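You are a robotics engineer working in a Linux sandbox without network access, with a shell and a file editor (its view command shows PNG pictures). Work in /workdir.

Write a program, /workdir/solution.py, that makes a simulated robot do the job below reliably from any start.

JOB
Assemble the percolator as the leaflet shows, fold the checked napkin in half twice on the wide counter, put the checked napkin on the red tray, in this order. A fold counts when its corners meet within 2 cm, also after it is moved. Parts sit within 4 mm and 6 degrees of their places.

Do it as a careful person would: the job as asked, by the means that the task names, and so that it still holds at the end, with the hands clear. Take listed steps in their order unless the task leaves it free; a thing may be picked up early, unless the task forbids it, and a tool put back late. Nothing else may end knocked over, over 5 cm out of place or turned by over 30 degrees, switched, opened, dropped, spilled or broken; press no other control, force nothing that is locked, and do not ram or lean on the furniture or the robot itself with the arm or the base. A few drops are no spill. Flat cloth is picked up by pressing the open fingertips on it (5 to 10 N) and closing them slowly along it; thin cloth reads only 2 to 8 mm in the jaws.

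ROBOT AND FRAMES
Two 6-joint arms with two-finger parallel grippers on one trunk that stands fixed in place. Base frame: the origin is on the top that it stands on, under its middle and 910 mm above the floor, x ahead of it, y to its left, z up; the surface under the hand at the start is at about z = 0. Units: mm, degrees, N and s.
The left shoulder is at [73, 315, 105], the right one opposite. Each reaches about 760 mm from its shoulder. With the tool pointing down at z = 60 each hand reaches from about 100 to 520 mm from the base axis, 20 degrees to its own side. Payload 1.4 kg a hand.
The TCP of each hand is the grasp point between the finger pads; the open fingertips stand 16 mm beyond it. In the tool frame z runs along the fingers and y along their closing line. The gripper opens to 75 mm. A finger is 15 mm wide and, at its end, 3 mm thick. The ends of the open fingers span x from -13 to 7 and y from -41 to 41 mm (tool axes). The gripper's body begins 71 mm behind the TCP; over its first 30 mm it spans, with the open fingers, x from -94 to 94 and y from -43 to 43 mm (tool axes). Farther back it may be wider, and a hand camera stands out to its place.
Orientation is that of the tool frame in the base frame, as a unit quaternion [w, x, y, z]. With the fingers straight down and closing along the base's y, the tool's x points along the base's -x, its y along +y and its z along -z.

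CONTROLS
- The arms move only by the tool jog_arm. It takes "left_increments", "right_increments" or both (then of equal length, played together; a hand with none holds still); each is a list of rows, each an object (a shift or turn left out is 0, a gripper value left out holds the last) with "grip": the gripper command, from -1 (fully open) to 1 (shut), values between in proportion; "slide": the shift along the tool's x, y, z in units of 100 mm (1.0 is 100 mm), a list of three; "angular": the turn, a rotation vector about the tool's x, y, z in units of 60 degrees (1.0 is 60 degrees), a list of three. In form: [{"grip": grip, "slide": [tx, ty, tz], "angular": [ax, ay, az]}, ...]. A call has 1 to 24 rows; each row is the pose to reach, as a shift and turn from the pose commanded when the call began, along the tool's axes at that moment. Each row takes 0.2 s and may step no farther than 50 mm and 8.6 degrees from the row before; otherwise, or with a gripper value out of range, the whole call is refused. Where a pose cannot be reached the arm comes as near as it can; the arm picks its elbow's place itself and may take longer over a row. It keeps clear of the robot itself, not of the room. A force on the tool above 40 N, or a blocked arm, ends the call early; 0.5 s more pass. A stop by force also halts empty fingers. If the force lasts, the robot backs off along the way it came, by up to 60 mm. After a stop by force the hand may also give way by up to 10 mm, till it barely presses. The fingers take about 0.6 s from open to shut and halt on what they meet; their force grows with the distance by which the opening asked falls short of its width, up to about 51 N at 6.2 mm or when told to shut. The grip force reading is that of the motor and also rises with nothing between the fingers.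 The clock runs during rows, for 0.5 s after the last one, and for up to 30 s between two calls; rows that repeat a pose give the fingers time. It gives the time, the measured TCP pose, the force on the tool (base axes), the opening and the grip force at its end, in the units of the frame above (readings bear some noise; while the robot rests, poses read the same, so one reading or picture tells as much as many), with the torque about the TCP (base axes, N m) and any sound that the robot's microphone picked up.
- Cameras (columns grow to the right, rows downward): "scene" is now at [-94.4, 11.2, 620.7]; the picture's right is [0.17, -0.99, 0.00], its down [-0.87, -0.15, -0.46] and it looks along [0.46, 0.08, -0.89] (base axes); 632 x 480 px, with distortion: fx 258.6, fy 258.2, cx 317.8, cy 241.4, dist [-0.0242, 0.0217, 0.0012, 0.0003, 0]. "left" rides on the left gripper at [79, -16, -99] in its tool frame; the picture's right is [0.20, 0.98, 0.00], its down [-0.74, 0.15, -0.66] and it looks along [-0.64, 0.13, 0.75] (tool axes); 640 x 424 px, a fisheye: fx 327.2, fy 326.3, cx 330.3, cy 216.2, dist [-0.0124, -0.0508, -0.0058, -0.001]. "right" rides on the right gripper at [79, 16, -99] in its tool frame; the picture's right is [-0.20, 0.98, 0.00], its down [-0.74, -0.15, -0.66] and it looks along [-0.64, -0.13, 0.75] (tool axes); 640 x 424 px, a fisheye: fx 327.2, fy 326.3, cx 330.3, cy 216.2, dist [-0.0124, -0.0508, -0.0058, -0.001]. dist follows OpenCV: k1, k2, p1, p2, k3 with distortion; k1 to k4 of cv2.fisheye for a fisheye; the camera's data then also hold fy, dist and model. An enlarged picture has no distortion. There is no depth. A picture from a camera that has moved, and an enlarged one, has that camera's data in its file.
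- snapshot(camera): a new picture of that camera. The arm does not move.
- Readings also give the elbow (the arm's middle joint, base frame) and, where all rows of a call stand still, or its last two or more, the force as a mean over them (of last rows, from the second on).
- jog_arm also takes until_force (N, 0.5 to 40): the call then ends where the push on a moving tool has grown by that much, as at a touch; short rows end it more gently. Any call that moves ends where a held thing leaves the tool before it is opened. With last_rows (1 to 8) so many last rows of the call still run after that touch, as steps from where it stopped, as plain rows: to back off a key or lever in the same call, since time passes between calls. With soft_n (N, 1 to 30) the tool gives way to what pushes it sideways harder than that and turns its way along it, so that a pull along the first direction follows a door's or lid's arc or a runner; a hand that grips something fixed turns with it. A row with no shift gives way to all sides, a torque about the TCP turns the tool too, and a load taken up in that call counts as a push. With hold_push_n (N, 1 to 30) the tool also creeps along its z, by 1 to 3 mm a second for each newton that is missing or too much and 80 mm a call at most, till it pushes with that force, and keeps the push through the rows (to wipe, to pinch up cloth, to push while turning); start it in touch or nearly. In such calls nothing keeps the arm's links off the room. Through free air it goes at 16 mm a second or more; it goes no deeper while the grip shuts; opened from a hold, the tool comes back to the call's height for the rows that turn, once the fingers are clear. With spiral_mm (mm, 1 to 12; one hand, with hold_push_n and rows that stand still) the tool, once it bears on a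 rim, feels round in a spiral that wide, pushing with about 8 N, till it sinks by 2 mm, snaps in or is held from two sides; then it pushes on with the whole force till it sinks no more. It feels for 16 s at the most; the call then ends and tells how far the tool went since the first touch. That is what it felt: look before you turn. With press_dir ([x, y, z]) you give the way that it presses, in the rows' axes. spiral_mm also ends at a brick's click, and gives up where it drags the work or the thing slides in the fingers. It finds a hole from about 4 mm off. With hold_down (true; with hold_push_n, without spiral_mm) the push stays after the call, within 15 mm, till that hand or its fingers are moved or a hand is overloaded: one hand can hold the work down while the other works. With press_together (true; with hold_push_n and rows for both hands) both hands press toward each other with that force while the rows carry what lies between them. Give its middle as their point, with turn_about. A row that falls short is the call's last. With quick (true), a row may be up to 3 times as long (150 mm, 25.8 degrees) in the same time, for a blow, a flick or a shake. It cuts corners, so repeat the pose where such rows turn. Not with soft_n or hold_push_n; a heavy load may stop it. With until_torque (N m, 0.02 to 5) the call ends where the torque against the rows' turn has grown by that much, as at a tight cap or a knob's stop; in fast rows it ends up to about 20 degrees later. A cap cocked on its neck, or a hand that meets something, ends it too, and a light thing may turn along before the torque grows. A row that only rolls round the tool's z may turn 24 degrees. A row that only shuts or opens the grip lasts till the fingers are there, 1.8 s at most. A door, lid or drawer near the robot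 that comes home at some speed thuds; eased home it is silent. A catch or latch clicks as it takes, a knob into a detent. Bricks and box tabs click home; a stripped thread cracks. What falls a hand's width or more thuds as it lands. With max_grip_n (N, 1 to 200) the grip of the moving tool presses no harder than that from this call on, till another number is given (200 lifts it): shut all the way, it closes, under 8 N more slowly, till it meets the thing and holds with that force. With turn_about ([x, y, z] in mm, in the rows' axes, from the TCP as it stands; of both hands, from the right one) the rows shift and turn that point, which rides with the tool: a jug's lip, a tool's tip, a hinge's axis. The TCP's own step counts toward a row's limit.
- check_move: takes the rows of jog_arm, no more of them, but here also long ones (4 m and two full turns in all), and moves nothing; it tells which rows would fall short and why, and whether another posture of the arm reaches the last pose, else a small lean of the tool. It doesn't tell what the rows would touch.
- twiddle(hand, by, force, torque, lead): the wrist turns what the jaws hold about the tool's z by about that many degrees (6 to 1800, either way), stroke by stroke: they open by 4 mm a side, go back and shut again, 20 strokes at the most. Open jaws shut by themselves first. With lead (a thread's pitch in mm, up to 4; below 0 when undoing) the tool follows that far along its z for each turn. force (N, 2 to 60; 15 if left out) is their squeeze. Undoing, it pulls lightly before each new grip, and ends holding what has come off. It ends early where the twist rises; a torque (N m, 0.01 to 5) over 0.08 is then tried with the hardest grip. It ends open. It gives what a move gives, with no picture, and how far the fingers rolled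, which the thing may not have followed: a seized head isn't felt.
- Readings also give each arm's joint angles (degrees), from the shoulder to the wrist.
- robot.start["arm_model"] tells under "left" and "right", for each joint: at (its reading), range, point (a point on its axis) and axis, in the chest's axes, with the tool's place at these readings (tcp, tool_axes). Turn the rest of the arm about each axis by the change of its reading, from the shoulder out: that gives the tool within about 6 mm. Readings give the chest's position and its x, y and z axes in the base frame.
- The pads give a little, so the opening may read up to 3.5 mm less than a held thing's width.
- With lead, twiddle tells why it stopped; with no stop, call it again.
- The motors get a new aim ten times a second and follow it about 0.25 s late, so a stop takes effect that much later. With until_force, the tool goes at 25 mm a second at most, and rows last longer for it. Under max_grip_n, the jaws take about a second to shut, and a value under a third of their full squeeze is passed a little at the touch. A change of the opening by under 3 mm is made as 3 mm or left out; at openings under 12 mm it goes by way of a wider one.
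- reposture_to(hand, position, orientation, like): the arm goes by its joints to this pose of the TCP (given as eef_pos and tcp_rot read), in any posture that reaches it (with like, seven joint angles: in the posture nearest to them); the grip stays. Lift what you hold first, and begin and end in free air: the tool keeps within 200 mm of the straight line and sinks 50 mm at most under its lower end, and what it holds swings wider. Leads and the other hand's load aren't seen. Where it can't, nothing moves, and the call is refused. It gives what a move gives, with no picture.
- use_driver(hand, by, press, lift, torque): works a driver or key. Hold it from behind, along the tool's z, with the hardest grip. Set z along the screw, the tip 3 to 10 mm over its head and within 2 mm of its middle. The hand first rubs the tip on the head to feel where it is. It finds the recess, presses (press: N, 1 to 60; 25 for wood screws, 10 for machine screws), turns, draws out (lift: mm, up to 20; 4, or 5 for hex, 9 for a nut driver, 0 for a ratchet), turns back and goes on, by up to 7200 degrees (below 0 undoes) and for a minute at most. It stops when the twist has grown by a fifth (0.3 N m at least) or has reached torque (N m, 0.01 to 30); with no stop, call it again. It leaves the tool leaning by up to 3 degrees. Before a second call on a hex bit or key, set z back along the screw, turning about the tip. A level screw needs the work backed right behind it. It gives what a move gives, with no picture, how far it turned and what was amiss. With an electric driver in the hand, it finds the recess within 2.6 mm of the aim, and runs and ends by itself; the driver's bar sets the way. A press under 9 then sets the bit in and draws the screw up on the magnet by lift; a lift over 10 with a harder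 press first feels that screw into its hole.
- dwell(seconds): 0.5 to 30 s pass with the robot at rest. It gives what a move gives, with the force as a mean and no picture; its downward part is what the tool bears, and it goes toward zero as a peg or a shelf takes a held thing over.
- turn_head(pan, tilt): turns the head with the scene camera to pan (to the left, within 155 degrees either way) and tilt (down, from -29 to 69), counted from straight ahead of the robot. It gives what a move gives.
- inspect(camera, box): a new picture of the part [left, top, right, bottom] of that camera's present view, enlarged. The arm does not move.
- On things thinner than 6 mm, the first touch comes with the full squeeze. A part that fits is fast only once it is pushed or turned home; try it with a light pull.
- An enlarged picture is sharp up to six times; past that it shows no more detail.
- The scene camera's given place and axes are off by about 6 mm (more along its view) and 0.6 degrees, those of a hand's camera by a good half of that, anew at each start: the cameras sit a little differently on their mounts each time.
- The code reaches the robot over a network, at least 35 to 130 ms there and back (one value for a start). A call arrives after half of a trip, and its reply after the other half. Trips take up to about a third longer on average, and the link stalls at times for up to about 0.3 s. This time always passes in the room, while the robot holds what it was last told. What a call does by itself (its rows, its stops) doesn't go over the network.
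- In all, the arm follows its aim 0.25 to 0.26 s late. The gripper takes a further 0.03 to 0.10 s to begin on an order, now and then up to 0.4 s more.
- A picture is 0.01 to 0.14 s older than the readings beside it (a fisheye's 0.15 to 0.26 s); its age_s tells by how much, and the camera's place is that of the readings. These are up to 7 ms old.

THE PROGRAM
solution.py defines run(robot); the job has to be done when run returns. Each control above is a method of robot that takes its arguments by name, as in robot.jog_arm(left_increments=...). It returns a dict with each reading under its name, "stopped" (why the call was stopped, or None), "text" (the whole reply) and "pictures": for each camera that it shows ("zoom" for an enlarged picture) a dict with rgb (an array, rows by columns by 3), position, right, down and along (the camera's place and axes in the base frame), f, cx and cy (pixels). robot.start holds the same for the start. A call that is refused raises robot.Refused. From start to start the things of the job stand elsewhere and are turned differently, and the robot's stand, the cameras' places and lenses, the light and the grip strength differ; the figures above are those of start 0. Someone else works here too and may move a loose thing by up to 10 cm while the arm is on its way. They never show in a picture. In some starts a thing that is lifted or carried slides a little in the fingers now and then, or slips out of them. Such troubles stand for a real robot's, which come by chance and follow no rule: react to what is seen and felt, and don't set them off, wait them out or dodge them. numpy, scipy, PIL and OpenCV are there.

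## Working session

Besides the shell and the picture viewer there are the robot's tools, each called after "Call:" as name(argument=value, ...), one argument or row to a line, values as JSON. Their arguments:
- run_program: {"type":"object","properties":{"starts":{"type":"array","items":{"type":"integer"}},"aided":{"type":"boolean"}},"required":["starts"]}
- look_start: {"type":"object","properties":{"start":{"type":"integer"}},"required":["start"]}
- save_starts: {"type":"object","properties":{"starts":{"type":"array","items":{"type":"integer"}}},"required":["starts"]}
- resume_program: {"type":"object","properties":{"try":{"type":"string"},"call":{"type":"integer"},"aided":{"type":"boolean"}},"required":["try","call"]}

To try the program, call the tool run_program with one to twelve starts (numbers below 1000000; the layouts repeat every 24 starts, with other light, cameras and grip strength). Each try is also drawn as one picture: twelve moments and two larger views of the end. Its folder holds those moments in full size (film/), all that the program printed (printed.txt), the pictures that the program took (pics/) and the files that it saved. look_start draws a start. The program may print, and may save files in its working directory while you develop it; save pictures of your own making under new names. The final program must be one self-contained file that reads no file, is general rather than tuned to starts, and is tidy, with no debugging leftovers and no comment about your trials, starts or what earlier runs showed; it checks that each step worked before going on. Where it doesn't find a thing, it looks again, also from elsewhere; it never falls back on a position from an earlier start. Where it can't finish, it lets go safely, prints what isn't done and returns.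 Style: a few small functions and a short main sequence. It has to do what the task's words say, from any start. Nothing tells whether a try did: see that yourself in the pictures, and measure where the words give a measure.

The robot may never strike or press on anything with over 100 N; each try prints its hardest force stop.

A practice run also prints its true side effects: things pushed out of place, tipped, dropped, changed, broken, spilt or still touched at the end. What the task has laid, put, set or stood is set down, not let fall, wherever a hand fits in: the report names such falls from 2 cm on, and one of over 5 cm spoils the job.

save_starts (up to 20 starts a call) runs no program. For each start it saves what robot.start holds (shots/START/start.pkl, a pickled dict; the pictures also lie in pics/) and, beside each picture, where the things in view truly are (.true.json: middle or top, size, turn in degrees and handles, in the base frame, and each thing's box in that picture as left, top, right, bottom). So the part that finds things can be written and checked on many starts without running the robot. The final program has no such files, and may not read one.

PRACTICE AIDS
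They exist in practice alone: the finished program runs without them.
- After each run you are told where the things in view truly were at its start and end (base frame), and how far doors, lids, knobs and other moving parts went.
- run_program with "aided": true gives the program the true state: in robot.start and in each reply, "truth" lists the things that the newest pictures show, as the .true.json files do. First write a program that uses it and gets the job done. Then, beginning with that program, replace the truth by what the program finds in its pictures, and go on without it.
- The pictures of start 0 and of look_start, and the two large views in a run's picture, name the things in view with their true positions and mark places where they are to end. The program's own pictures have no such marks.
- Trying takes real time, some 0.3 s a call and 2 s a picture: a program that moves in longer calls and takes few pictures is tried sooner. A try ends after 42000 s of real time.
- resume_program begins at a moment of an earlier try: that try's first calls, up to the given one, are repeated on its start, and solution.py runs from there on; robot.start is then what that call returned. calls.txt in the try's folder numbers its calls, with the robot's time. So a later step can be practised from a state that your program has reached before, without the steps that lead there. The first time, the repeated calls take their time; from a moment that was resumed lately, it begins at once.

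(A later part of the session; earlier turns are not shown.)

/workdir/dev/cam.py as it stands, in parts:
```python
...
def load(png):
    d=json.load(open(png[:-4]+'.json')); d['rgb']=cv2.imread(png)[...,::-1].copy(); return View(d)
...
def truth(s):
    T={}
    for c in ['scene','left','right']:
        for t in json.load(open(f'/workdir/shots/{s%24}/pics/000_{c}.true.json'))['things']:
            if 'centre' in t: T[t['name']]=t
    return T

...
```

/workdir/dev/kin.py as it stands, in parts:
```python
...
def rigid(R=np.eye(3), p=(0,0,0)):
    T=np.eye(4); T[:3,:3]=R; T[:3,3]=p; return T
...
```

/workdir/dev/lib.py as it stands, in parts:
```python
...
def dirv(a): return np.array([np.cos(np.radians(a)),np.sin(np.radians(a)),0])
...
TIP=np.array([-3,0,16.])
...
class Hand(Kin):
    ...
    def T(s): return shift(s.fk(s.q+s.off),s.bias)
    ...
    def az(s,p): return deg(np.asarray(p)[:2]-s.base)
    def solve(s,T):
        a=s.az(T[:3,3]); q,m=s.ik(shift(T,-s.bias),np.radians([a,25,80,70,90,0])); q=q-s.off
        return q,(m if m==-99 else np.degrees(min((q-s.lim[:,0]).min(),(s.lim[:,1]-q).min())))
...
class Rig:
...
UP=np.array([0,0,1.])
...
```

```bash
cd /workdir && cat solution.py && cat dev/kin.py dev/cam.py dev/reg.py dev/fing.py dev/base.py && cat show.sh
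```

```text
import sys,pickle; sys.path.insert(0,'/workdir/dev')
from base import Log
from lib import *
def run(robot):
    robot=Log(robot); G=Rig(robot); L,R=G.L,G.R; C=nap(robot.start); V=variant()
    box=np.array([[130,40,0],[130,-450,0],[560,-450,0],[560,40,0]])
    def shot(tag):
        v=G.scene(box); C=nap(v.r); say(tag,None if C is None else C.astype(int).tolist(),L.width,R.width); return v,C
    def clear(): G.go({h:h.lean(h.tip+UP*70,h.roll,10) for h in (L,R)}); G.go({L:L.lean([260,80,300],0),R:R.lean([330,-300,300],0)},step=40); G.park()
    G.raise_([L],80); G.park()
    P=grid((80,-460),(640,80)); z,C=shot('start'); ref=layers(z,P); a=deg(C[3]-C[0]+C[2]-C[1]); u=dirv(a)
    off=np.mean([corner_near(z,C[i],unit(C[i]-C.mean(0)))-C[i] for i in range(4)],0)*[1,1,0]; say('map offset',off)
    G.go({L:L.reach([260,60,300],-40,30)},step=40)
    G.go({L:L.reach(C[0]+[30,-40,110],0),R:R.reach(C[1]+[90,60,110],-20)},step=40)
    for h in (L,R): h.find_mount(); h.calibrate(P,ref)
    G.go({L:L.reach(C[0]+[15,-15,50],30),R:R.reach(C[1]+[20,20,50],a-45)})
    for h in (L,R): h.calibrate(P,ref)
    pickle.dump((robot.start['arm_model'],[(h.off,h.cov,h.bias,h.mount) for h in (L,R)],off),open('/workdir/dev/cal.pkl','wb'))
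    grip_corner(G,L,C[0]+off,30,0,120,side_in=dirv(30)*4,dg=dirv(a+135))
    grip_corner(G,R,C[1]+off,a-45,0,a-135)
    S={h:h.tip for h in (L,R)}; span=np.linalg.norm(S[L]-S[R])-3; roll={h:h.roll for h in (L,R)}; say('span',span,roll.values())
    def carry(way,**kw): G.go({h:[h.lean(p[h],roll[h]*max(0.4,1-p[h][2]/300)) for p in way] for h in (L,R)},**kw)
    E={L:np.array([225,-60,0.]),R:np.array([225,-60-span,0])}; t=np.array([1,0,0.])
    def at(s,z): return {h:E[h]+t*s+UP*z for h in (L,R)}
    mix=lambda f:{h:S[h]*(1-f)+at(40,0)[h]*f+UP*355*f for h in (L,R)}
    carry([mix(f) for f in np.linspace(0,1,8)[1:]]+[at(-15,355)],step=15); shot('up')
    carry([at(s,z) for s,z in ((5,320),(40,285),(90,240),(140,195),(175,165))],step=12); v,C=shot('apex'); L.look(); R.look()
    B={L:C[3]*[1,1,0]+off,R:C[2]*[1,1,0]+off}; e=unit(B[R]-B[L]); t=np.array([-e[1],e[0],0]); mid=(B[L]+B[R])/2; E={L:mid-e*span/2+t*8,R:mid+e*span/2+t*8}
    carry([at(s,z) for s,z in ((130,130),(80,85),(40,45))],step=12); shot('near'); L.look(); R.look()
    carry([at(0,8)],step=8); shot('down'); say(L.tip-off,R.tip-off)
    G.jaws([L,R],[14,22,30]); L.look(); R.look(); clear(); shot('fold1')
    robot.save()
import numpy as np
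from scipy.spatial.transform import Rotation as Rot

def rigid(R=np.eye(3), p=(0,0,0)):
    T=np.eye(4); T[:3,:3]=R; T[:3,3]=p; return T
def rotvec(v): return Rot.from_rotvec(v).as_matrix()
def turn_of(R): return Rot.from_matrix(R).as_rotvec()
def inv(T): return rigid(T[:3,:3].T, -T[:3,:3].T@T[:3,3])
def unit(v): v=np.asarray(v,float); return v/np.linalg.norm(v)
def read_pose(r,h):
    q=r[h+'_tcp_rot']; return rigid(Rot.from_quat([q[1],q[2],q[3],q[0]]).as_matrix(), r[h+'_eef_pos'])
J=[0,1,3,4,5,6]
class Kin:
    def __init__(s,start,h):
        m=start['arm_model'][h]; c=np.array(start['chest position'])
        s.at=np.radians(m['at'])[J]; s.lim=np.radians(m['range'])[J]
        s.pt=np.array(m['point'])[J]+c; s.ax=np.array([unit(m['axis'][j]) for j in J])
        s.T0=rigid(Rot.from_matrix(np.array(m['tool_axes']).T).as_matrix(), np.array(m['tcp'])+c)
        s.base=s.pt[0][:2]
    def fk(s,q,jac=False):
        T=np.eye(4); A=[];P=[]
        for i in range(6):
            A.append(T[:3,:3]@s.ax[i]); P.append(T[:3,:3]@s.pt[i]+T[:3,3])
            R=rotvec(s.ax[i]*(q[i]-s.at[i])); T=T@rigid(R,s.pt[i]-R@s.pt[i])
        T=T@s.T0
        if not jac: return T
        A=np.array(A);P=np.array(P)
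        return T,np.vstack([np.cross(A,T[:3,3]-P).T,A.T]),P
    def ik(s,T,q=None):
        q=np.radians([0,25,80,70,90,0]) if q is None else q.copy()
        W=np.array([1,1,1,200,200,200.])
        for it in range(60):
            F,Jm,_=s.fk(q,True)
            e=np.r_[T[:3,3]-F[:3,3],turn_of(T[:3,:3]@F[:3,:3].T)]*W
            if np.abs(e).max()<0.05: break
            Jw=Jm*W[:,None]
            dq=np.linalg.solve(Jw.T@Jw+25*np.eye(6),Jw.T@e)
            q+=dq*min(1,0.4/np.abs(dq).max())
        margin=np.degrees(min((q-s.lim[:,0]).min(),(s.lim[:,1]-q).min()))
        return q,(margin if np.abs(e).max()<0.5 else -99)
def tool_R(yaw,lean):
    return Rot.from_euler('ZY',[yaw,180-lean],degrees=True).as_matrix()
class Arm:
    def __init__(s,robot,h):
        s.robot=robot; s.h=h; s.k=Kin(robot.start,h); s.r=robot.start
    @property
    def T(s): return read_pose(s.r,s.h)
    @property
    def q(s): return np.radians(s.r[s.h+'_joint angles'])[J]
    def az(s,p): return np.degrees(np.arctan2(p[1]-s.k.base[1],p[0]-s.k.base[0]))
    def rows(s,path,step=25,turn=7):
        T0=s.T; A=T0; rows=[]
        for B in path:
            w=turn_of(A[:3,:3].T@B[:3,:3]); d=B[:3,3]-A[:3,3]
            n=int(max(1,np.ceil(np.linalg.norm(d)/step),np.ceil(np.degrees(np.linalg.norm(w))/turn)))
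            for i in range(1,n+1):
                D=inv(T0)@rigid(A[:3,:3]@rotvec(w*i/n),A[:3,3]+d*i/n); rows.append(D)
            A=B
        return rows
    def go(s,path,step=25,turn=7,grip=None,**kw):
        if not isinstance(path,list): path=[path]
        rows=s.rows(path,step,turn); B=np.eye(4)
        for i in range(0,len(rows),24):
            rr=[]
            for D in rows[i:i+24]:
                E=inv(B)@D
                rr.append({'slide':(E[:3,3]/100).tolist(),'angular':(np.degrees(turn_of(E[:3,:3]))/60).tolist()})
                if grip is not None: rr[-1]['grip']=grip
            B=D
            s.r=s.robot.jog_arm(**{s.h+'_increments':rr},**kw)
            if s.r['stopped'] or 'out of reach' in s.r['text']:
                print('STOP',s.r['stopped'],[l for l in s.r['text'].split('\n') if 'reach' in l]); 
                if s.r['stopped']: break
        return s.r
    def grip(s,g,n=1,**kw):
        s.r=s.robot.jog_arm(**{s.h+'_increments':[{'grip':g}]*n},**kw); return s.r
    def at(s,p,lean,roll=0):
        return rigid(tool_R(s.az(p)+roll,lean),p)
import numpy as np, cv2, json
from kin import *
from scipy.optimize import least_squares
from scipy import ndimage as ndi
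class View:
    def __init__(s,d):
        s.rgb=d['rgb']; s.f=np.array([d['f'],d.get('fy',d['f'])]); s.c=np.array([d['cx'],d['cy']])
        s.model=d.get('model'); s.k=np.array(d.get('dist',[]),float)
        s.T=rigid(Rot.from_matrix(np.array([d['right'],d['down'],d['along']]).T).as_matrix(),d['position'])
    def local(s,C):
        if s.model=='fisheye':
            r=np.hypot(C[...,0],C[...,1])+1e-9; t=np.arctan2(r,C[...,2]); t2=np.minimum(t,1.3)**2; k=s.k
            xy=C[...,:2]*(t*(1+t2*(k[0]+t2*(k[1]+t2*(k[2]+t2*k[3]))))/r)[...,None]
        else:
            xy=C[...,:2]/np.maximum(C[...,2:],1e-3)
            if s.model=='radial':
                k=s.k; x,y=xy[...,0],xy[...,1]; r2=x*x+y*y; g=1+r2*(k[0]+r2*(k[1]+r2*k[4]))
                xy=np.stack([x*g+2*k[2]*x*y+k[3]*(r2+2*x*x), y*g+k[2]*(r2+2*y*y)+2*k[3]*x*y],-1)
        return xy*s.f+s.c
    def px(s,P,T=None):
        T=s.T if T is None else T
        return s.local((np.asarray(P,float)-T[:3,3])@T[:3,:3])
    def ray(s,uv,T=None):
        T=s.T if T is None else T
        uv=np.asarray(uv,float); p=uv.reshape(-1,1,2); K=np.array([[s.f[0],0,s.c[0]],[0,s.f[1],s.c[1]],[0,0,1]])
        if s.model=='fisheye': xy=cv2.fisheye.undistortPoints(p,K,s.k)
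        elif s.model=='radial': xy=cv2.undistortPoints(p,K,s.k)
        else: xy=(p-s.c)/s.f
        d=np.c_[xy.reshape(-1,2),np.ones(len(p))]@T[:3,:3].T
        return (d/np.linalg.norm(d,axis=1,keepdims=True)).reshape(uv.shape[:-1]+(3,))
    def on_plane(s,uv,z,T=None):
        T=s.T if T is None else T
        d=s.ray(uv,T); return T[:3,3]+d*((z-T[2,3])/d[...,2:])
def load(png):
    d=json.load(open(png[:-4]+'.json')); d['rgb']=cv2.imread(png)[...,::-1].copy(); return View(d)
def circle(c,r,n=60):
    a=np.linspace(0,2*np.pi,n,endpoint=False); return np.asarray(c,float)+r*np.c_[np.cos(a),np.sin(a),0*a]
def draw(im,uv,col=(0,255,255),r=1):
    for u,v in np.reshape(uv,(-1,2)):
        if abs(u)<5000 and abs(v)<5000: cv2.circle(im,(int(round(u*8)),int(round(v*8))),int(r*8),col,-1,cv2.LINE_AA,3)
def truth(s):
    T={}
    for c in ['scene','left','right']:
        for t in json.load(open(f'/workdir/shots/{s%24}/pics/000_{c}.true.json'))['things']:
            if 'centre' in t: T[t['name']]=t
    return T

def sample(img,uv):
    uv=np.asarray(uv,np.float32); sh=uv.shape[:-1]; m=uv.reshape(-1,sh[-1],2)
    out=cv2.remap(img,m[...,0],m[...,1],cv2.INTER_LINEAR,borderMode=cv2.BORDER_CONSTANT,borderValue=(np.nan,)*4)
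    return out.reshape(sh+img.shape[2:])
def normals(uv):
    t=np.roll(uv,-1,-2)-np.roll(uv,1,-2); n=np.stack([t[...,1],-t[...,0]],-1); n/=np.linalg.norm(n,axis=-1,keepdims=True)+1e-9
    s=np.sign(np.sum((uv-uv.mean(-2,keepdims=True))*n,axis=(-1,-2),keepdims=True)); return n*s
def edge_offsets(img,uv,n,w,pol=0):
    t=np.arange(-w-1,w+1.01,0.5); prof=sample(img,uv[:,None]+t[None,:,None]*n[:,None])
    g=prof[:,2:]-prof[:,:-2]; t=t[1:-1]
    g=np.linalg.norm(g,axis=-1) if g.ndim==3 else (np.abs(g) if pol==0 else g*pol)
    g=np.nan_to_num(g); k=np.argmax((g*np.exp(-0.5*(t/w)**2))[:,1:-1],1)+1; i=np.arange(len(k))
    a,b,c=g[i,k-1],g[i,k],g[i,k+1]
    return t[k]+0.5*np.clip(0.5*(a-c)/np.minimum(a-2*b+c,-1e-9),-1,1), b
def fit(v,curves,x0,sig,ws,dbg=None):
    """curves(x) -> list of (uv, img, pol, keep)"""
    x=np.array(x0,float); x0=x.copy(); sig=np.array(sig,float)
    for w in ws:
        C=curves(x); tg=[]
        for uv,img,pol,keep in C:
            n=normals(uv); d,s=edge_offsets(img,uv,n,w,pol)
            ok=(s>0.3*np.percentile(s,70))&(s>0)&keep
            tg.append((uv+d[:,None]*n,n,ok))
        def res(x):
            return np.concatenate([np.sum((c[0]-t)*n,1)[ok] for c,(t,n,ok) in zip(curves(x),tg)])
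        for it in range(3):
            r=res(x); Jm=np.array([(res(x+1e-3*s*e)-r)/1e-3 for s,e in zip(sig,np.eye(len(x)))]).T
            W=1/(1+(r/max(0.25*w,0.5))**2)**2/max(0.25*w,0.5)**2*0.3
            x=x-sig*np.linalg.solve((Jm.T*W)@Jm+np.eye(len(x)),(Jm.T*W)@r+(x-x0)/sig)
    r=res(x)
    if dbg is not None:
        for (t,n,ok),c in zip(tg,curves(x)): draw(dbg,c[0],(0,255,255),1); draw(dbg,t[ok],(255,0,0),1)
    return x,r
from cam import *
RES=2.0
def grid(lo,hi,z=1.0):
    x,y=np.meshgrid(np.arange(lo[0],hi[0],RES),np.arange(lo[1],hi[1],RES),indexing='ij')
    return np.dstack([x,y,0*x+z])
def blur(a,s): return cv2.GaussianBlur(a.astype(np.float32),(0,0),s/RES)
def disk(r): n=2*int(round(r/RES))+1; return cv2.getStructuringElement(cv2.MORPH_ELLIPSE,(n,n))
def layers(v,P,T=None):
    """cloth mask, counter mask, check contrast on the grid P"""
    T=v.T if T is None else T
    im=np.nan_to_num(sample(v.rgb.astype(np.float32),v.px(P,T))); r,g,b=im.transpose(2,0,1)+4
    d=P-T[:3,3]; ok=(-d[...,2]>0.25*np.linalg.norm(d,axis=-1))&(d@T[:3,2]>0.45*np.linalg.norm(d,axis=-1))
    green=(r<0.7*g)&(b<1.1*g)&ok
    yel=(g-b)/(g+b); dots=(yel>0.2)&(r>0.9*g)&(r<1.7*g)&(g>50)&ok
    near=cv2.dilate(dots.astype(np.uint8),disk(12))>0
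    level=blur(g*dots,20)/(blur(dots,20)+1e-6)
    cloth=near&~green&(g>0.7*level)&ok
    m=blur(cloth,12)+1e-6; c=(yel-blur(yel*cloth,12)/m)*cloth; c/=np.sqrt(blur(c*c,12)/m+1e-3)
    return cloth,green,c
def register(v,T,P,ref,cov,scales=(14,8,4,2)):
    T0=T; x=np.zeros(6); info=np.linalg.inv(cov)
    for s in scales:
        for it in range(5):
            cloth,green,c=layers(v,P,T); ok=(cloth|green)&(ref[0]|ref[1])
            d=P-T[:3,3]; w=(np.sum(d*d,-1)/200**2+0.5)**-1*ok
            pairs=[(cloth,ref[0],ok,3.)]+([(c,ref[2],cloth&ref[0],1.)] if s<=4 else [])
            H=np.zeros((6,6)); gsum=np.zeros(6)
            for a,b,m,gain in pairs:
                n=blur(m,s)+1e-3; A=blur(a*m,s)/n*gain; B=blur(b*m,s)/n*gain
                gx,gy=np.gradient((A+B)/2,RES); e=(A-B)[m]
                G=np.dstack([gx,gy,-(gx*d[...,0]+gy*d[...,1])/d[...,2]])[m]
                Jm=np.c_[G,np.cross(d[m],G)]; W=w[m]*(RES/s)**2*0.5/(1+(e/0.7)**2)
                H+=(Jm.T*W)@Jm; gsum+=(Jm.T*W)@e
            x=x+np.linalg.solve(H+info,gsum-info@x)
            T=rigid(rotvec(x[3:])@T0[:3,:3],T0[:3,3]+x[:3])
    m=cloth&ref[0]
    return T,H,(np.corrcoef(c[m],ref[2][m])[0,1] if m.sum()>50 else 0),m.sum()
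from cam import *
# outlines (y, z) of the open fingers as the left camera sees them against the tool's plane x = 0
OUT=[np.array([(-52.5,-26),(-45.5,-7.5),(-43,7.5),(-41,20.5),(-39.5,21.3),(-38,20.5),(-35.3,7.5),(-33.5,-7.5),(-32.3,-26)])+[-1.4,2.8],
     np.array([(25,-26),(28.7,-7.5),(33,8.7),(39,20),(41.2,22),(42.7,20.7),(44.7,8.7),(47.7,-7.5),(55,-24)])+[2,2.8]]
def finger_shifts(v,Tc,side,OUT=OUT):
    y,z=np.meshgrid(np.arange(-75,75,.25),np.arange(-45,40,.25),indexing='ij')
    im=cv2.GaussianBlur(np.sqrt(np.nan_to_num(sample(v.rgb.astype(np.float32),v.px(np.dstack([0*y,y*side,z]),Tc)))),(0,0),1.5)
    gy,gz=np.gradient(im,axis=(0,1)); res=[]
    for o in OUT:
        score=0
        for a,b in zip(o[:-1],o[1:]):
            n=unit(b-a); e=np.sqrt(np.linalg.norm(gy*n[1]-gz*n[0],axis=-1))-np.sqrt(np.linalg.norm(gy*n[0]+gz*n[1],axis=-1))*.5
            for t in np.linspace(0.05,.95,8):
                i,j=np.round((a+(b-a)*t+[75,45])*4).astype(int); score=score+e[i-48:i+49,j-48:j+49]
        score=cv2.GaussianBlur(score,(0,0),1); res.append((np.array(np.unravel_index(score.argmax(),score.shape))-48)/4)
    return np.array(res),im
def mount(Tc,side,sh,OUT=OUT):
    A=[];b=[]
    for o,s in zip(OUT,sh):
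        M=np.r_[0,o[4]]*[1,side,1]; d=unit(M+np.r_[0,s]*[1,side,1]-Tc[:3,3]); N=np.eye(3)-np.outer(d,d); A.append(N); b.append(N@(M-Tc[:3,3]))
    A=np.vstack(A+[np.eye(3)*.05]); b=np.r_[np.concatenate(b),0,0,0]; t=np.linalg.lstsq(A,b,rcond=None)[0]
    return t,np.abs(A@t-b)[:6].max()
if __name__=='__main__':
    import pickle
    np.set_printoptions(precision=1,suppress=True,linewidth=200)
    avg=[0,0]; SH=[]; TT=[]
    for h,side in (('left',1),('right',-1)):
        for s in range(26):
            st=pickle.load(open(f'/workdir/shots/{s}/start.pkl','rb')); v=View(st['pictures'][h]); Tc=inv(read_pose(st,h))@v.T
            sh,im=finger_shifts(v,Tc,side); t,r=mount(Tc,side,sh); SH.append(sh); TT.append(np.r_[t*[1,side,1],r])
            if s in (0,24,1,25,4) or r>1: print(h,s,sh.ravel(),t,round(r,2),st[h+'_width'])
            for k in (0,1): avg[k]=avg[k]+np.roll(im,tuple((-sh[k]*4).astype(int)),(0,1))/52
    print(np.mean(SH,0),np.median(SH,0),np.mean(TT,0),np.std(TT,0))
    im=np.vstack([avg[0][:300],avg[1][300:]]).transpose(1,0,2); im=cv2.resize((im**2).astype(np.uint8),None,fx=2,fy=2).copy()
    for o in OUT: draw(im,(o+[75,45])*8+.5,(255,0,255),2)
    cv2.imwrite('/workdir/pics/m.png',im[::-1,:,::-1][100:600])
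import numpy as np, pickle, time, os, sys
from scipy.spatial.transform import Rotation as Rot
class Log:
    def __init__(s, robot):
        s.r=robot; s.start=robot.start; s.Refused=robot.Refused; s.log=[('start',{}, {k:v for k,v in robot.start.items() if k!='pictures'})]
    def __getattr__(s,n):
        f=getattr(s.r,n)
        def g(**kw):
            r=f(**kw)
            s.log.append((n,kw,{k:r[k] for k in r.keys() if k!='pictures'}))
            return r
        return g
    def save(s): pickle.dump(s.log,open('log.pkl','wb'))
def pose(r,h):
    q=r[h+'_tcp_rot']; return np.array(r[h+'_eef_pos'],float), Rot.from_quat([q[1],q[2],q[3],q[0]])
DOWN=Rot.from_quat([0,1,0,0])
#!/bin/bash
# show.sh cols scale pattern : montage over all dirs of last run
cd /workdir; n=$(ls -d runs/* | tail -1 | sed 's/runs\///;s/_.*//'); f=""
for d in $(ls -dv runs/${n}_*); do echo "== $d"; cat $d/out.txt 2>/dev/null | cut -c1-240; f="$f $(ls $d/pics/*.png | tail -n +4 | grep -E "${3:-.}")"; done
python3 montage.py pics/m.png $1 $2 $f
```

View /workdir/start0/pics/000_scene.png

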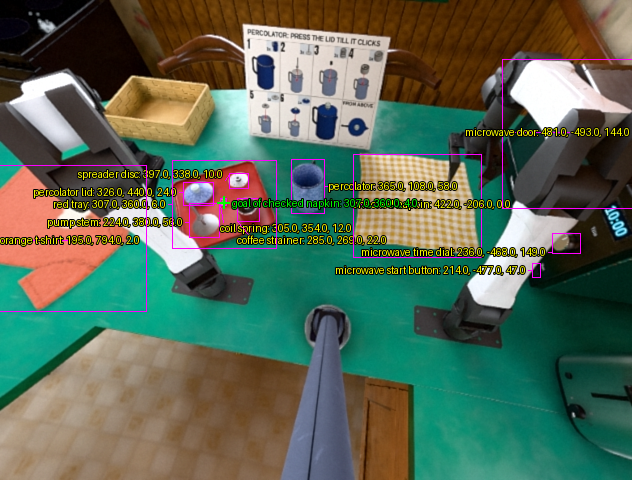

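```bash
cd /workdir && ls runs | tail -20 && ls runs/018_start4 runs/018_start4/pics && cat runs/018_start4/out.txt && cat runs/018_start4/printed.txt | head -20; nproc; free -g; cat shots/0/pics/000_scene.true.json | head -c 2500
```

```text
008_start2
009_start0
010_start1
010_start25
010_start49
011_start28
011_start4
011_start52
011_start76
012_start28
012_start4
012_start52
012_start76
013_start4
014_start28
014_start4
015_start4
016_start4
017_start4
018_start4
runs/018_start4:
calls.txt
film
film.png
log.pkl
out.txt
pics
printed.txt
solution.py

runs/018_start4/pics:
000_left.json
000_left.png
000_right.json
000_right.png
000_scene.json
000_scene.png
003_zoom.json
003_zoom.png
007_left.json
007_left.png
008_left.json
008_left.png
009_right.json
009_right.png
010_right.json
010_right.png
013_left.json
013_left.png
014_right.json
014_right.png
016_left.json
016_left.png
024_right.json
024_right.png
032_zoom.json
032_zoom.png
035_zoom.json
035_zoom.png
036_left.json
036_left.png
037_right.json
037_right.png
039_zoom.json
039_zoom.png
040_left.json
040_left.png
041_right.json
041_right.png
044_zoom.json
044_zoom.png
046_left.json
046_left.png
047_right.json
047_right.png
052_zoom.json
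052_zoom.png
start [[186, -38, 1], [214, -380, 1], [555, -359, 1], [527, -17, 1]] 75.0 75.0
map offset [ 7.1 12.1  0. ]
mount left [-0.1 -2.  -5.3] 0.06
cal left [10.6 -2.6  1.6 -0.1  1.6  6.9] 0.91 22584
mount right [-1.5  4.  -0.7] 0.33
cal right [ -6.1   1.7 -11.5  -0.3  -6.8   3.3] 0.99 21246
cal left [ 1.6  0.3  1.1 -0.2  0.1  0.1] 0.98 12969
cal right [-2.1 -2.7  2.5  0.3 -0.1  0.1] 0.99 14383
corner left [193.1 -25.9   1. ] [197.5 -28.9   1. ]
pinch left 1.6 err [ 2.8 -1.6  0.7] slid [ 2.7 -7.8 -0.5] from corner [ 16.5 -20.4  -0.9]
corner right [ 221.1 -367.9    1. ] [ 216.8 -358.3    1. ]
pinch right 1.8 err [-0.2  0.8 -0.4] slid [1.4 2.1 0.1] from corner [11.1 14.1 -1.3]
span 292.2327358703681 dict_values([np.float64(95.903527983755), np.float64(-27.091262480150117)])
up [[194, -63, 336], [211, -368, 352], [180, -429, 96], [195, -97, 45]] 1.6 1.8
apex [[374, -70, 175], [391, -367, 158], [301, -413, 1], [245, -75, 1]] 1.6 1.8
near [[289, -89, 50], [342, -378, 32], [300, -414, 1], [246, -75, 1]] 1.6 1.8
down [[251, -100, 18], [301, -386, 1], [293, -415, 1], [247, -76, 1]] 1.6 1.8
[ 258.9 -101.3   10.2] [ 304.9 -386.1    7.5]
fold1 [[244, -91, 19], [291, -396, 2], [294, -415, 1], [247, -76, 1]] 29.4 29.8
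2
               total        used        free      shared  buff/cache   available
Mem:               3           0           3           0           0           3
Swap:              0           0           0
{"time_s": 0.0, "things": [{"name": "percolator", "centre": [365.0, 108.0, 58.0], "size": [139.0, 84.0, 115.0], "yaw": 176.0, "tilt": 0, "foot_top_z": [0.0, 115.0], "box": [291, 159, 324, 213]}, {"name": "pump stem", "centre": [224.0, 380.0, 56.0], "size": [74.0, 74.0, 104.0], "yaw": 122.0, "tilt": 0, "foot_top_z": [4.0, 108.0], "box": [189, 203, 219, 237]}, {"name": "coil spring", "centre": [305.0, 354.0, 12.0], "size": [15.0, 15.0, 16.0], "yaw": 122.0, "tilt": 0, "foot_top_z": [4.0, 20.0], "box": [220, 198, 226, 205]}, {"name": "coffee strainer", "centre": [285.0, 269.0, 22.0], "size": [58.0, 57.0, 36.0], "yaw": 122.0, "tilt": 0, "foot_top_z": [4.0, 40.0], "box": [237, 198, 259, 221]}, {"name": "spreader disc", "centre": [397.0, 338.0, 10.0], "size": [60.0, 60.0, 12.0], "yaw": 122.0, "tilt": 0, "foot_top_z": [4.0, 16.0], "box": [229, 173, 248, 188]}, {"name": "percolator lid", "centre": [326.0, 440.0, 24.0], "size": [86.0, 86.0, 39.0], "yaw": 122.0, "tilt": 0, "foot_top_z": [4.0, 43.0], "box": [183, 182, 213, 205]}, {"name": "checked napkin", "centre": [422.0, -206.0, 0.0], "corners": [[255.0, -379.0, 1.0], [597.0, -368.0, 1.0], [579.0, -26.0, 1.0], [238.0, -36.0, 1.0]], "top_z": 3.0, "own_corners": [[238.0, -36.0, 1.0], [255.0, -379.0, 1.0], [597.0, -368.0, 1.0], [579.0, -26.0, 1.0]], "lies_open": 1.0, "box": [353, 154, 481, 257]}, {"name": "wide counter", "top": [400.0, 70.0, 0.0], "size": [940.0, 940.0], "yaw": -90.0}, {"name": "red tray", "top": [307.0, 360.0, 4.0], "size": [250.0, 250.0], "yaw": 122.0}, {"name": "red tray", "centre": [307.0, 360.0, 6.0], "size":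 [260.0, 260.0, 12.0], "yaw": 122.0, "tilt": 0, "foot_top_z": [0.0, 12.0], "box": [172, 160, 276, 248]}, {"name": "microwave door", "centre": [481.0, -493.0, 144.0], "handles": [[321.0, -441.0, 144.0]], "moves": "turns", "axis": [0.0, 0.0, -1.0], "pivot": [668.0, -479.0, 138.0], "now": 0.0, "shut_open": [0.0, 100.0], "box": [502, 59, 651, 208]}, {"name": "microwave time dial", "centre": [236.0, -468.0, 149.0], "handles": [[236.0, -465.0, 149.0]], "moves": "turns", "axis": [0.0, -1.0, 0.0], "pivot": [236.0, -479.0, 149.0], "now": 0.0, "shut_open": [0.0, 330.0], "box": [552, 233, 580, 253]}, {"name": "microwave stop button", "centre": [258.0, -477.0, 47.0], "handles": [[258.0, -475.0, 47.0]], "moves": "slides", "axis": [0.0, -1.0, 0.0], "now": -0.0, "shut_open": [0.0, 2.0]}, {"name": "microwave start button", "centre": [214.0, -477.0, 47.0], "handles": [[214.0, -475.0, 47.0]], "moves": "slides"
```

```bash
cd /workdir && ls runs/006_start1/pics/*.png | xargs -n1 basename | tr '\n' ' '; echo; ls runs/007_start2/pics/*.png | xargs -n1 basename | tr '\n' ' '; cat runs/007_start2/solution.py; python3 montage.py pics/m.png 4 0.62 $(ls runs/007_start2/pics/*.png | tail -n +4 | head -12); cat montage.py
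```

```text
000_left.png 000_right.png 000_scene.png 003_left.png 006_left.png 007_zoom.png 011_left.png 014_left.png 015_zoom.png 019_left.png 022_left.png 023_zoom.png 027_left.png 030_left.png 031_zoom.png 035_left.png 038_left.png 039_zoom.png 043_left.png 046_left.png 047_zoom.png 051_left.png 053_left.png 055_left.png 058_left.png 060_left.png 061_zoom.png 063_zoom.png 
000_left.png 000_right.png 000_scene.png 004_scene.png 005_zoom.png 006_zoom.png 010_left.png 012_left.png 014_left.png 017_left.png 019_left.png 021_left.png 023_left.png 026_left.png 028_left.png 030_left.png 032_left.png 035_left.png import sys; sys.path.insert(0,'/workdir/dev')
from base import Log
from kin import *
from cam import View
def run(robot):
    robot=Log(robot)
    tr={t['name']:t for t in robot.start['truth'] if 'centre' in t}
    L=Arm(robot,'left'); b=L.k.base
    p=L.T[:3,3].copy(); p[2]=190
    L.go(L.at(p,20))
    def pol(az,r,z): return [b[0]+r*np.cos(np.radians(az)),b[1]+r*np.sin(np.radians(az)),z]
    L.go([L.at(pol(a,300,200),20) for a in np.linspace(L.az(p),75,4)])
    v=View(robot.snapshot(camera='scene')['pictures']['scene'])
    tray=np.array(tr['red tray']['centre']); pot=np.array(tr['percolator']['centre'])
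    for c,w in [(tray,62),(pot,40)]:
        u=v.px(c); robot.inspect(camera='scene',box=[int(u[0]-w*1.3),int(u[1]-w),int(u[0]+w*1.3),int(u[1]+w)])
    a0=L.az(tray); a1=L.az(pot); r0=np.linalg.norm(tray[:2]-b); r1=np.linalg.norm(pot[:2]-b)
    L.go([L.at(pol(a,200,200),15) for a in np.linspace(75,a0,4)])
    for az,r,z,lean,roll in [(a0,r0-110,200,16,0),(a0,r0-70,160,3,0),(a0+10,r0-40,165,5,30),(a0-10,r0-40,165,5,-30),(a0,r0-30,230,20,0),(a0-15,r0,170,12,0),((a0+a1)/2,r0-60,180,10,0),((a0+a1)/2,r0-60,180,10,25),(a1+15,r1-120,200,16,0),(a1,r1-80,210,22,20),(a1,r1,170,22,0),(a0,r0-90,160,25,0)]:
        L.go(L.at(pol(az,r,z),lean,roll)); robot.snapshot(camera='left')
    robot.save()
import sys, cv2, numpy as np
def montage(files, out, cols=3, scale=1.0, label=True):
    ims=[cv2.imread(f) if isinstance(f,str) else f for f in files]
    h=max(i.shape[0] for i in ims); w=max(i.shape[1] for i in ims)
    tiles=[]
    for f,i in zip(files,ims):
        t=np.zeros((h,w,3),np.uint8); t[:i.shape[0],:i.shape[1]]=i
        if label and isinstance(f,str): cv2.putText(t,'/'.join(f.split('/')[-3:])[-40:],(4,16),0,0.5,(0,255,255),1)
        tiles.append(t)
    while len(tiles)%cols: tiles.append(np.zeros((h,w,3),np.uint8))
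    M=np.vstack([np.hstack(tiles[r:r+cols]) for r in range(0,len(tiles),cols)])
    if scale!=1: M=cv2.resize(M,None,fx=scale,fy=scale,interpolation=cv2.INTER_AREA if scale<1 else cv2.INTER_CUBIC)
    cv2.imwrite(out,M)
if __name__=='__main__':
    montage(sys.argv[4:],sys.argv[1],int(sys.argv[2]),float(sys.argv[3]))
```

View /workdir/pics/m.png

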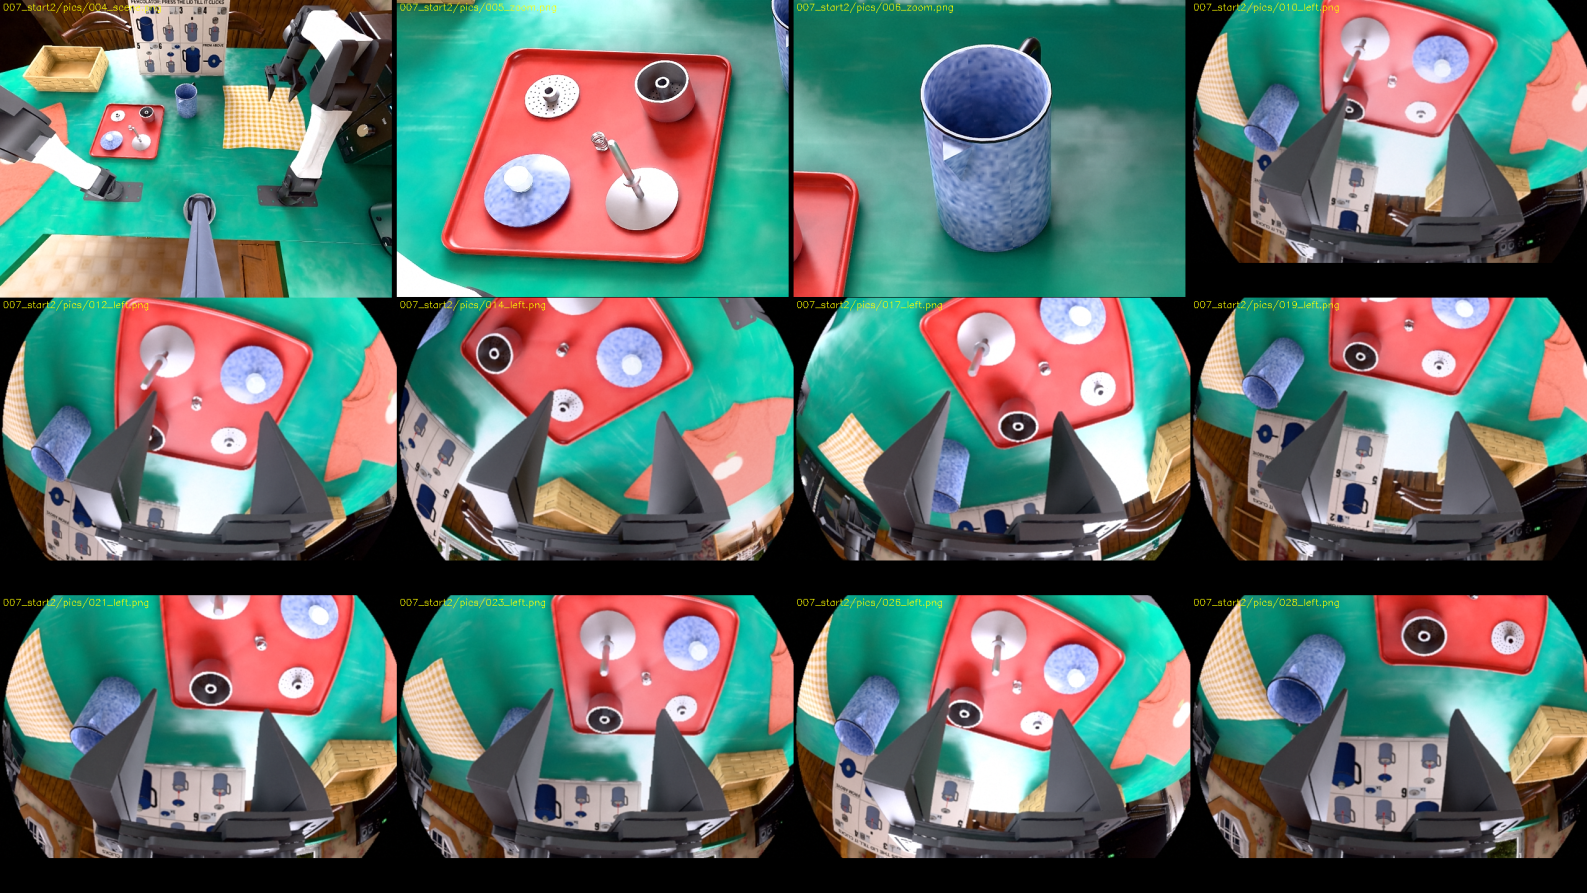

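```bash
cd /workdir && P=runs/006_start1/pics; python3 montage.py pics/m.png 3 0.75 $P/007_zoom.png $P/015_zoom.png $P/023_zoom.png $P/031_zoom.png $P/039_zoom.png $P/047_zoom.png $P/055_left.png $P/061_zoom.png $P/063_zoom.png; cat $P/007_zoom.json; echo; cat dev/dims.py | head -30
```

```text
{"position": [301.1, 334.5, 231.4], "right": [-0.4068, 0.9134, -0.0212], "down": [0.6294, 0.2969, 0.7182], "along": [0.6623, 0.2787, -0.6956], "f": 920.6, "cx": 321.1, "cy": 506.2, "age_s": 0.184}
from cam import *
import sys
sys.path.insert(0,'/workdir'); from montage import montage
np.set_printoptions(precision=2,suppress=True)
T=truth(1); out=[]
def ell(c,a,b,th=0):
    t=np.linspace(0,2*np.pi,90,endpoint=False); return np.array(c)+np.c_[a*np.cos(t),b*np.sin(t)]@np.array([[np.cos(th),np.sin(th)],[-np.sin(th),np.cos(th)]])
def go(f,name,rings,r0,z0,ws=(6,3,2,1.5)):
    v=load(f'/workdir/runs/006_start1/pics/{f}.png'); im=v.rgb[...,::-1].copy(); img=cv2.GaussianBlur(v.rgb.astype(np.float32),(0,0),0.8)
    E=[]
    for c,a,b,th in rings:
        x,r=fit(v,lambda x:[(ell(x[:2],x[2],x[3],x[4]),img,0,True)],[*c,a,b,th],[10,10,10,10,.3],ws,im); E.append(ell(x[:2],x[2],x[3],x[4]))
    # pose from first ring
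    def dist(P,R,r,z,uv):
        d=v.ray(uv)@R; o=(v.T[:3,3]-P)@R; q=o+d*((z-o[2])/d[:,2:]); return np.hypot(q[:,0],q[:,1])-r
    s=least_squares(lambda x:dist(x[:3],rotvec([x[3],x[4],0]),r0,z0,E[0]),T[name]['centre'][:2]+[0,0,0])
    P=s.x[:3];R=rotvec([s.x[3],s.x[4],0]); print(name,'pose',P,np.degrees(s.x[3:]),T[name]['centre'])
    for e in E[1:]:
        s=least_squares(lambda x:dist(P,R,x[0],x[1],e),[10,z0]); print('   r,z',s.x,'rms',np.std(s.fun).round(2))
    out.append(im)
go('007_zoom','pump stem',[((332,62),155,162,0),((328,340),17,14,0),((332,156),41,35,0)],37,6)
go('015_zoom','coil spring',[((313,315),43,36,0),((313,315),36,30,0)],7.5,20,(3,2,1.5))
go('023_zoom','coffee strainer',[((320,340),176,144,0),((319,345),160,129,0),((320,352),46,38,0),((319,353),28,23,0)],29,40,(4,3,2,1.5))
go('031_zoom','spreader disc',[((316,306),174,147,0),((316,357),53,44,0),((316,358),31,25,0)],30,6,(4,3,2,1.5))
go('039_zoom','percolator lid',[((330,210),231,212,0),((330,352),42,35,0),((330,328),69,58,0)],43,14,(4,3,2,1.5))
go('047_zoom','percolator',[((363,335),247,200,-0.05),((364,338),236,188,-0.05),((365,343),229,186,-0.05)],42,115,(4,3,2,1.5))
montage(out,'/workdir/pics/m.png',3,0.8)
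```

View /workdir/pics/m.png

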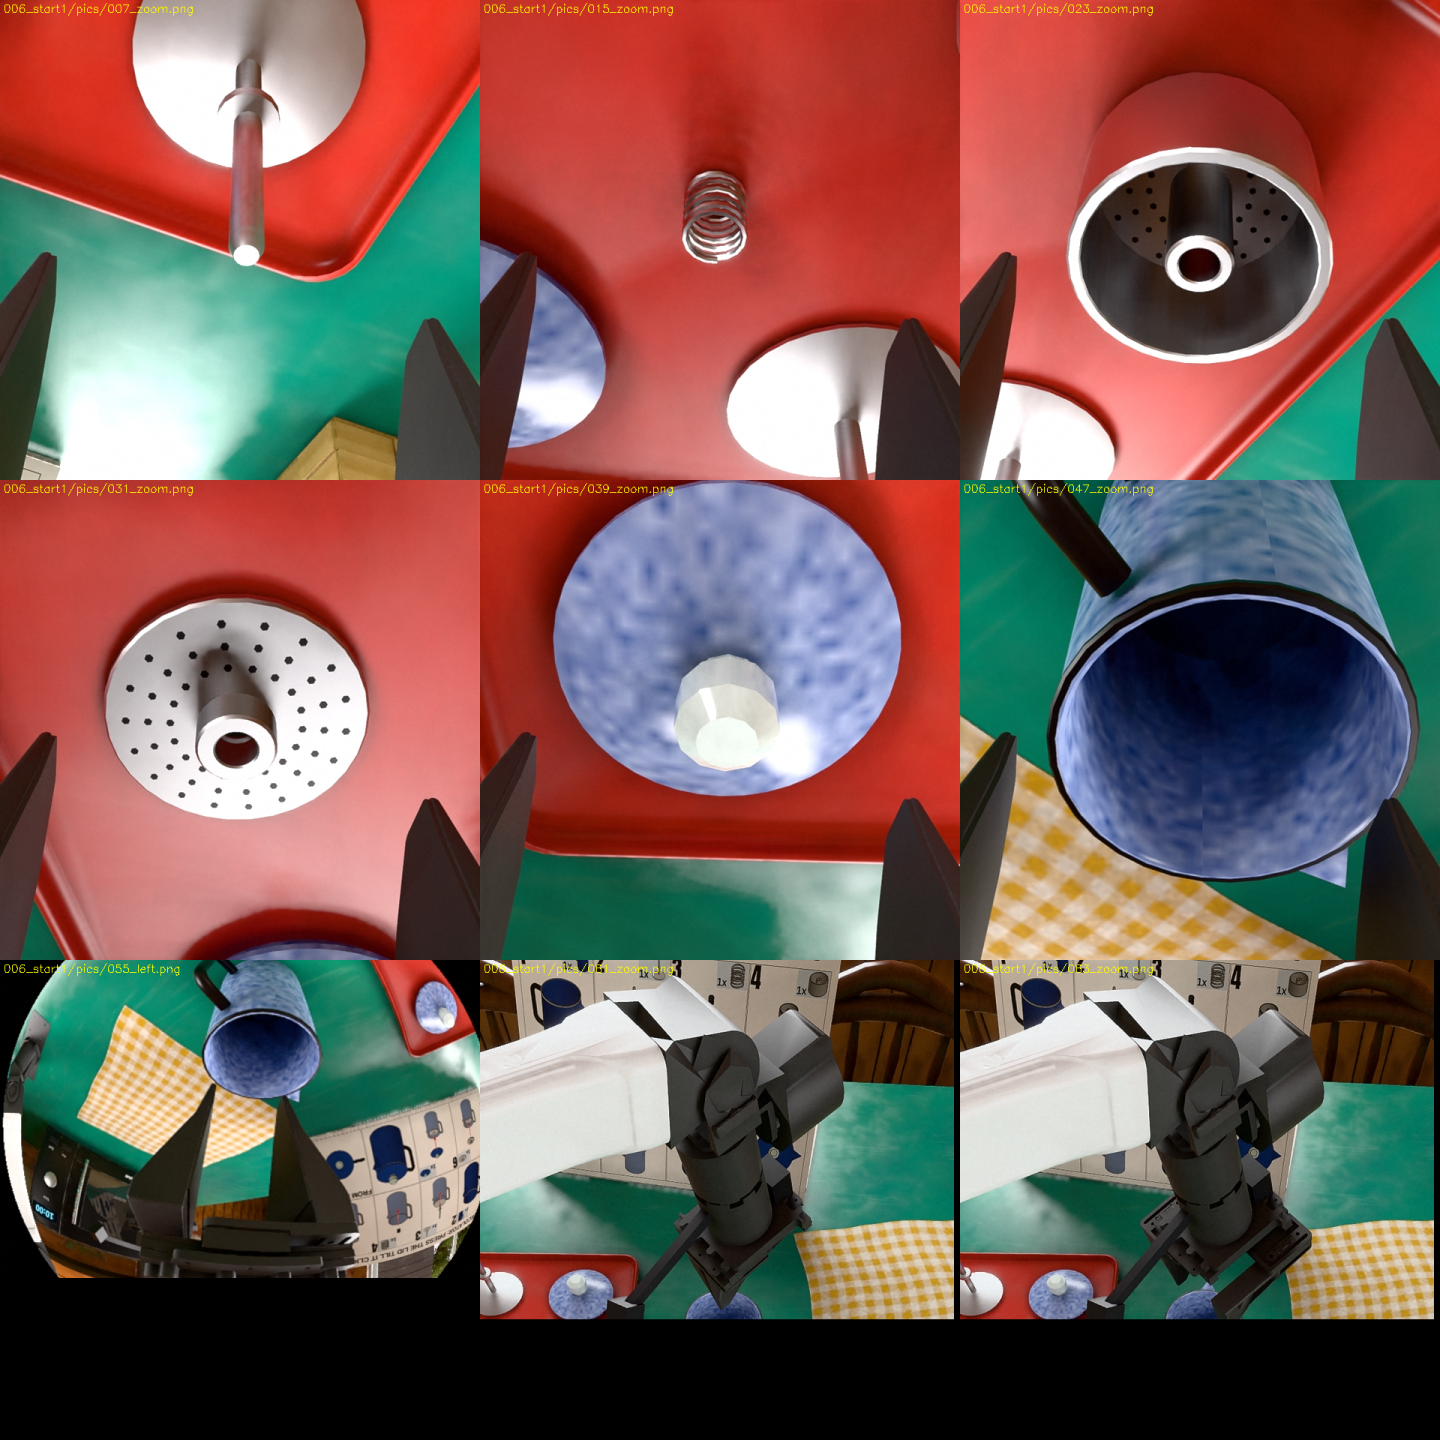

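```bash
cd /workdir && tail -2 runs/018_start4/calls.txt | cut -c1-200; for d in runs/018_start4 runs/012_start4 runs/012_start28 runs/012_start52 runs/012_start76 runs/007_start2 runs/007_start6 runs/007_start10 runs/007_start14 runs/006_start1; do echo $d $(stat -c %y $d/solution.py $d/pics/000_scene.png $(ls $d/pics/*.png | tail -1) $d/film.png | cut -c12-19) $(tail -1 $d/calls.txt | cut -c1-60) $(ls $d/pics/*.png | wc -l); done
cat > dev/t4.py <<'E'
from lib import *
import pickle
class Rb: pass
for s in range(24):
    rb=Rb(); rb.start=pickle.load(open(f'/workdir/shots/{s}/start.pkl','rb')); G=Rig(rb); L=G.L; T=truth(s)
    p=T['percolator']; ax=np.array(p['centre'])*[1,1,0]+12.5*dirv(p['yaw'])
    def ml(p):
        for lean in range(-20,60):
            R=Rot.from_euler('ZYZ',[L.az(p),180-lean,0],degrees=True).as_matrix()
            if L.solve(rigid(R,p-R@TIP))[1]>2: return lean
    def mx(p):
        for lean in range(60,-20,-1):
            R=Rot.from_euler('ZYZ',[L.az(p),180-lean,0],degrees=True).as_matrix()
            if L.solve(rigid(R,p-R@TIP))[1]>2: return lean
    print(s,'pot r',int(np.linalg.norm(ax[:2]-L.base)),[ml(ax+UP*z) for z in (60,100,125,150,205)],[(int(np.linalg.norm(np.array(T[n]['centre'][:2])-L.base)),ml(np.array(T[n]['centre'])*[1,1,0]+UP*z),mx(np.array(T[n]['centre'])*[1,1,0]+UP*z)) for n,z in (('pump stem',88),('coil spring',8),('coffee strainer',25),('spreader disc',8),('percolator lid',28))])
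E
cd dev && python3 t4.py
```

```text
43 58.6 s jog_arm
44 58.7 s inspect
runs/018_start4 21:46:32 00:00:00 00:00:00 00:00:00 44 58.7 s inspect 23
runs/012_start4 21:02:23 00:00:00 00:00:00 00:00:00 69 76.6 s snapshot 27
runs/012_start28 21:02:24 00:00:00 00:00:00 00:00:00 69 75.7 s snapshot 27
runs/012_start52 21:02:25 00:00:00 00:00:00 00:00:00 69 76.6 s snapshot 27
runs/012_start76 21:02:23 00:00:00 00:00:00 00:00:00 69 75.3 s snapshot 27
runs/007_start2 18:53:45 00:00:00 00:00:00 00:00:00 30 31.2 s snapshot 18
runs/007_start6 18:53:44 00:00:00 00:00:00 00:00:00 30 30.2 s snapshot 18
runs/007_start10 18:53:45 00:00:00 00:00:00 00:00:00 30 29.4 s snapshot 18
runs/007_start14 18:53:45 00:00:00 00:00:00 00:00:00 30 33.4 s snapshot 18
runs/006_start1 18:50:09 00:00:00 00:00:00 00:00:00 56 42.2 s inspect 28
0 pot r 349 [-11, -4, 0, 5, 15] [(182, -20, 60), (250, -20, 55), (227, -20, 57), (339, -20, 60), (300, -20, 60)]
1 pot r 335 [-12, -5, -1, 4, 15] [(327, -8, 60), (259, -20, 56), (205, -20, 57), (210, -20, 52), (328, -18, 60)]
2 pot r 430 [0, 6, 9, 13, 22] [(205, -20, 60), (260, -20, 56), (329, -19, 60), (328, -20, 60), (205, -20, 58)]
3 pot r 418 [-1, 4, 8, 12, 20] [(226, -18, 60), (303, -20, 60), (350, -16, 60), (386, -12, 60), (274, -20, 60)]
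4 pot r 377 [-7, -1, 3, 7, 17] [(346, -6, 60), (300, -20, 60), (378, -12, 60), (260, -20, 56), (229, -20, 58)]
5 pot r 374 [-7, -1, 3, 7, 17] [(271, -14, 60), (284, -20, 59), (206, -20, 57), (335, -20, 60), (367, -13, 60)]
6 pot r 391 [-5, 1, 5, 9, 18] [(268, -15, 60), (302, -20, 60), (237, -20, 57), (369, -15, 60), (377, -11, 60)]
7 pot r 320 [-14, -7, -2, 3, 14] [(354, -6, 60), (289, -20, 60), (355, -15, 60), (226, -20, 52), (240, -20, 58)]
8 pot r 368 [-8, -2, 2, 7, 17] [(190, -20, 60), (252, -20, 55), (315, -20, 60), (326, -20, 60), (206, -20, 58)]
9 pot r 387 [-6, 0, 4, 8, 18] [(195, -20, 60), (244, -20, 54), (194, -20, 57), (321, -20, 60), (310, -20, 60)]
10 pot r 322 [-14, -7, -2, 3, 14] [(154, -20, 56), (239, -20, 54), (267, -20, 60), (331, -20, 60), (242, -20, 58)]
11 pot r 419 [-1, 4, 8, 12, 21] [(303, -11, 60), (292, -20, 60), (379, -11, 60), (296, -20, 60), (203, -20, 58)]
12 pot r 448 [3, 8, 12, 15, 24] [(312, -10, 60), (237, -20, 53), (197, -20, 57), (178, -20, 52), (299, -20, 60)]
13 pot r 337 [-12, -5, -1, 4, 15] [(335, -8, 60), (272, -20, 57), (340, -17, 60), (211, -20, 52), (219, -20, 57)]
14 pot r 466 [6, 11, 14, 18, 26] [(438, 5, 60), (390, -12, 60), (313, -20, 60), (367, -15, 60), (471, 4, 60)]
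15 pot r 422 [-1, 5, 8, 12, 21] [(187, -20, 60), (248, -20, 54), (312, -20, 60), (321, -20, 60), (202, -20, 58)]
16 pot r 437 [1, 7, 10, 14, 22] [(365, -4, 60), (292, -20, 60), (344, -16, 60), (212, -20, 52), (258, -20, 60)]
17 pot r 330 [-13, -6, -1, 3, 14] [(347, -6, 60), (293, -20, 60), (367, -13, 60), (243, -20, 54), (229, -20, 58)]
18 pot r 455 [4, 9, 12, 16, 24] [(214, -19, 60), (243, -20, 54), (324, -19, 60), (290, -20, 60), (167, -20, 52)]
19 pot r 370 [-8, -2, 2, 7, 17] [(365, -4, 60), (302, -20, 60), (370, -13, 60), (240, -20, 54), (249, -20, 59)]
20 pot r 373 [-7, -1, 3, 7, 17] [(383, -2, 60), (336, -20, 60), (414, -6, 60), (294, -20, 60), (265, -20, 60)]
21 pot r 368 [-8, -2, 2, 7, 16] [(336, -8, 60), (286, -20, 59), (363, -14, 60), (243, -20, 54), (219, -20, 57)]
22 pot r 386 [-6, 0, 4, 8, 18] [(314, -10, 60), (264, -20, 56), (189, -20, 56), (246, -20, 54), (346, -16, 60)]
23 pot r 353 [-10, -4, 1, 5, 16] [(191, -20, 60), (266, -20, 57), (315, -20, 60), (351, -18, 60), (241, -20, 58)]
```

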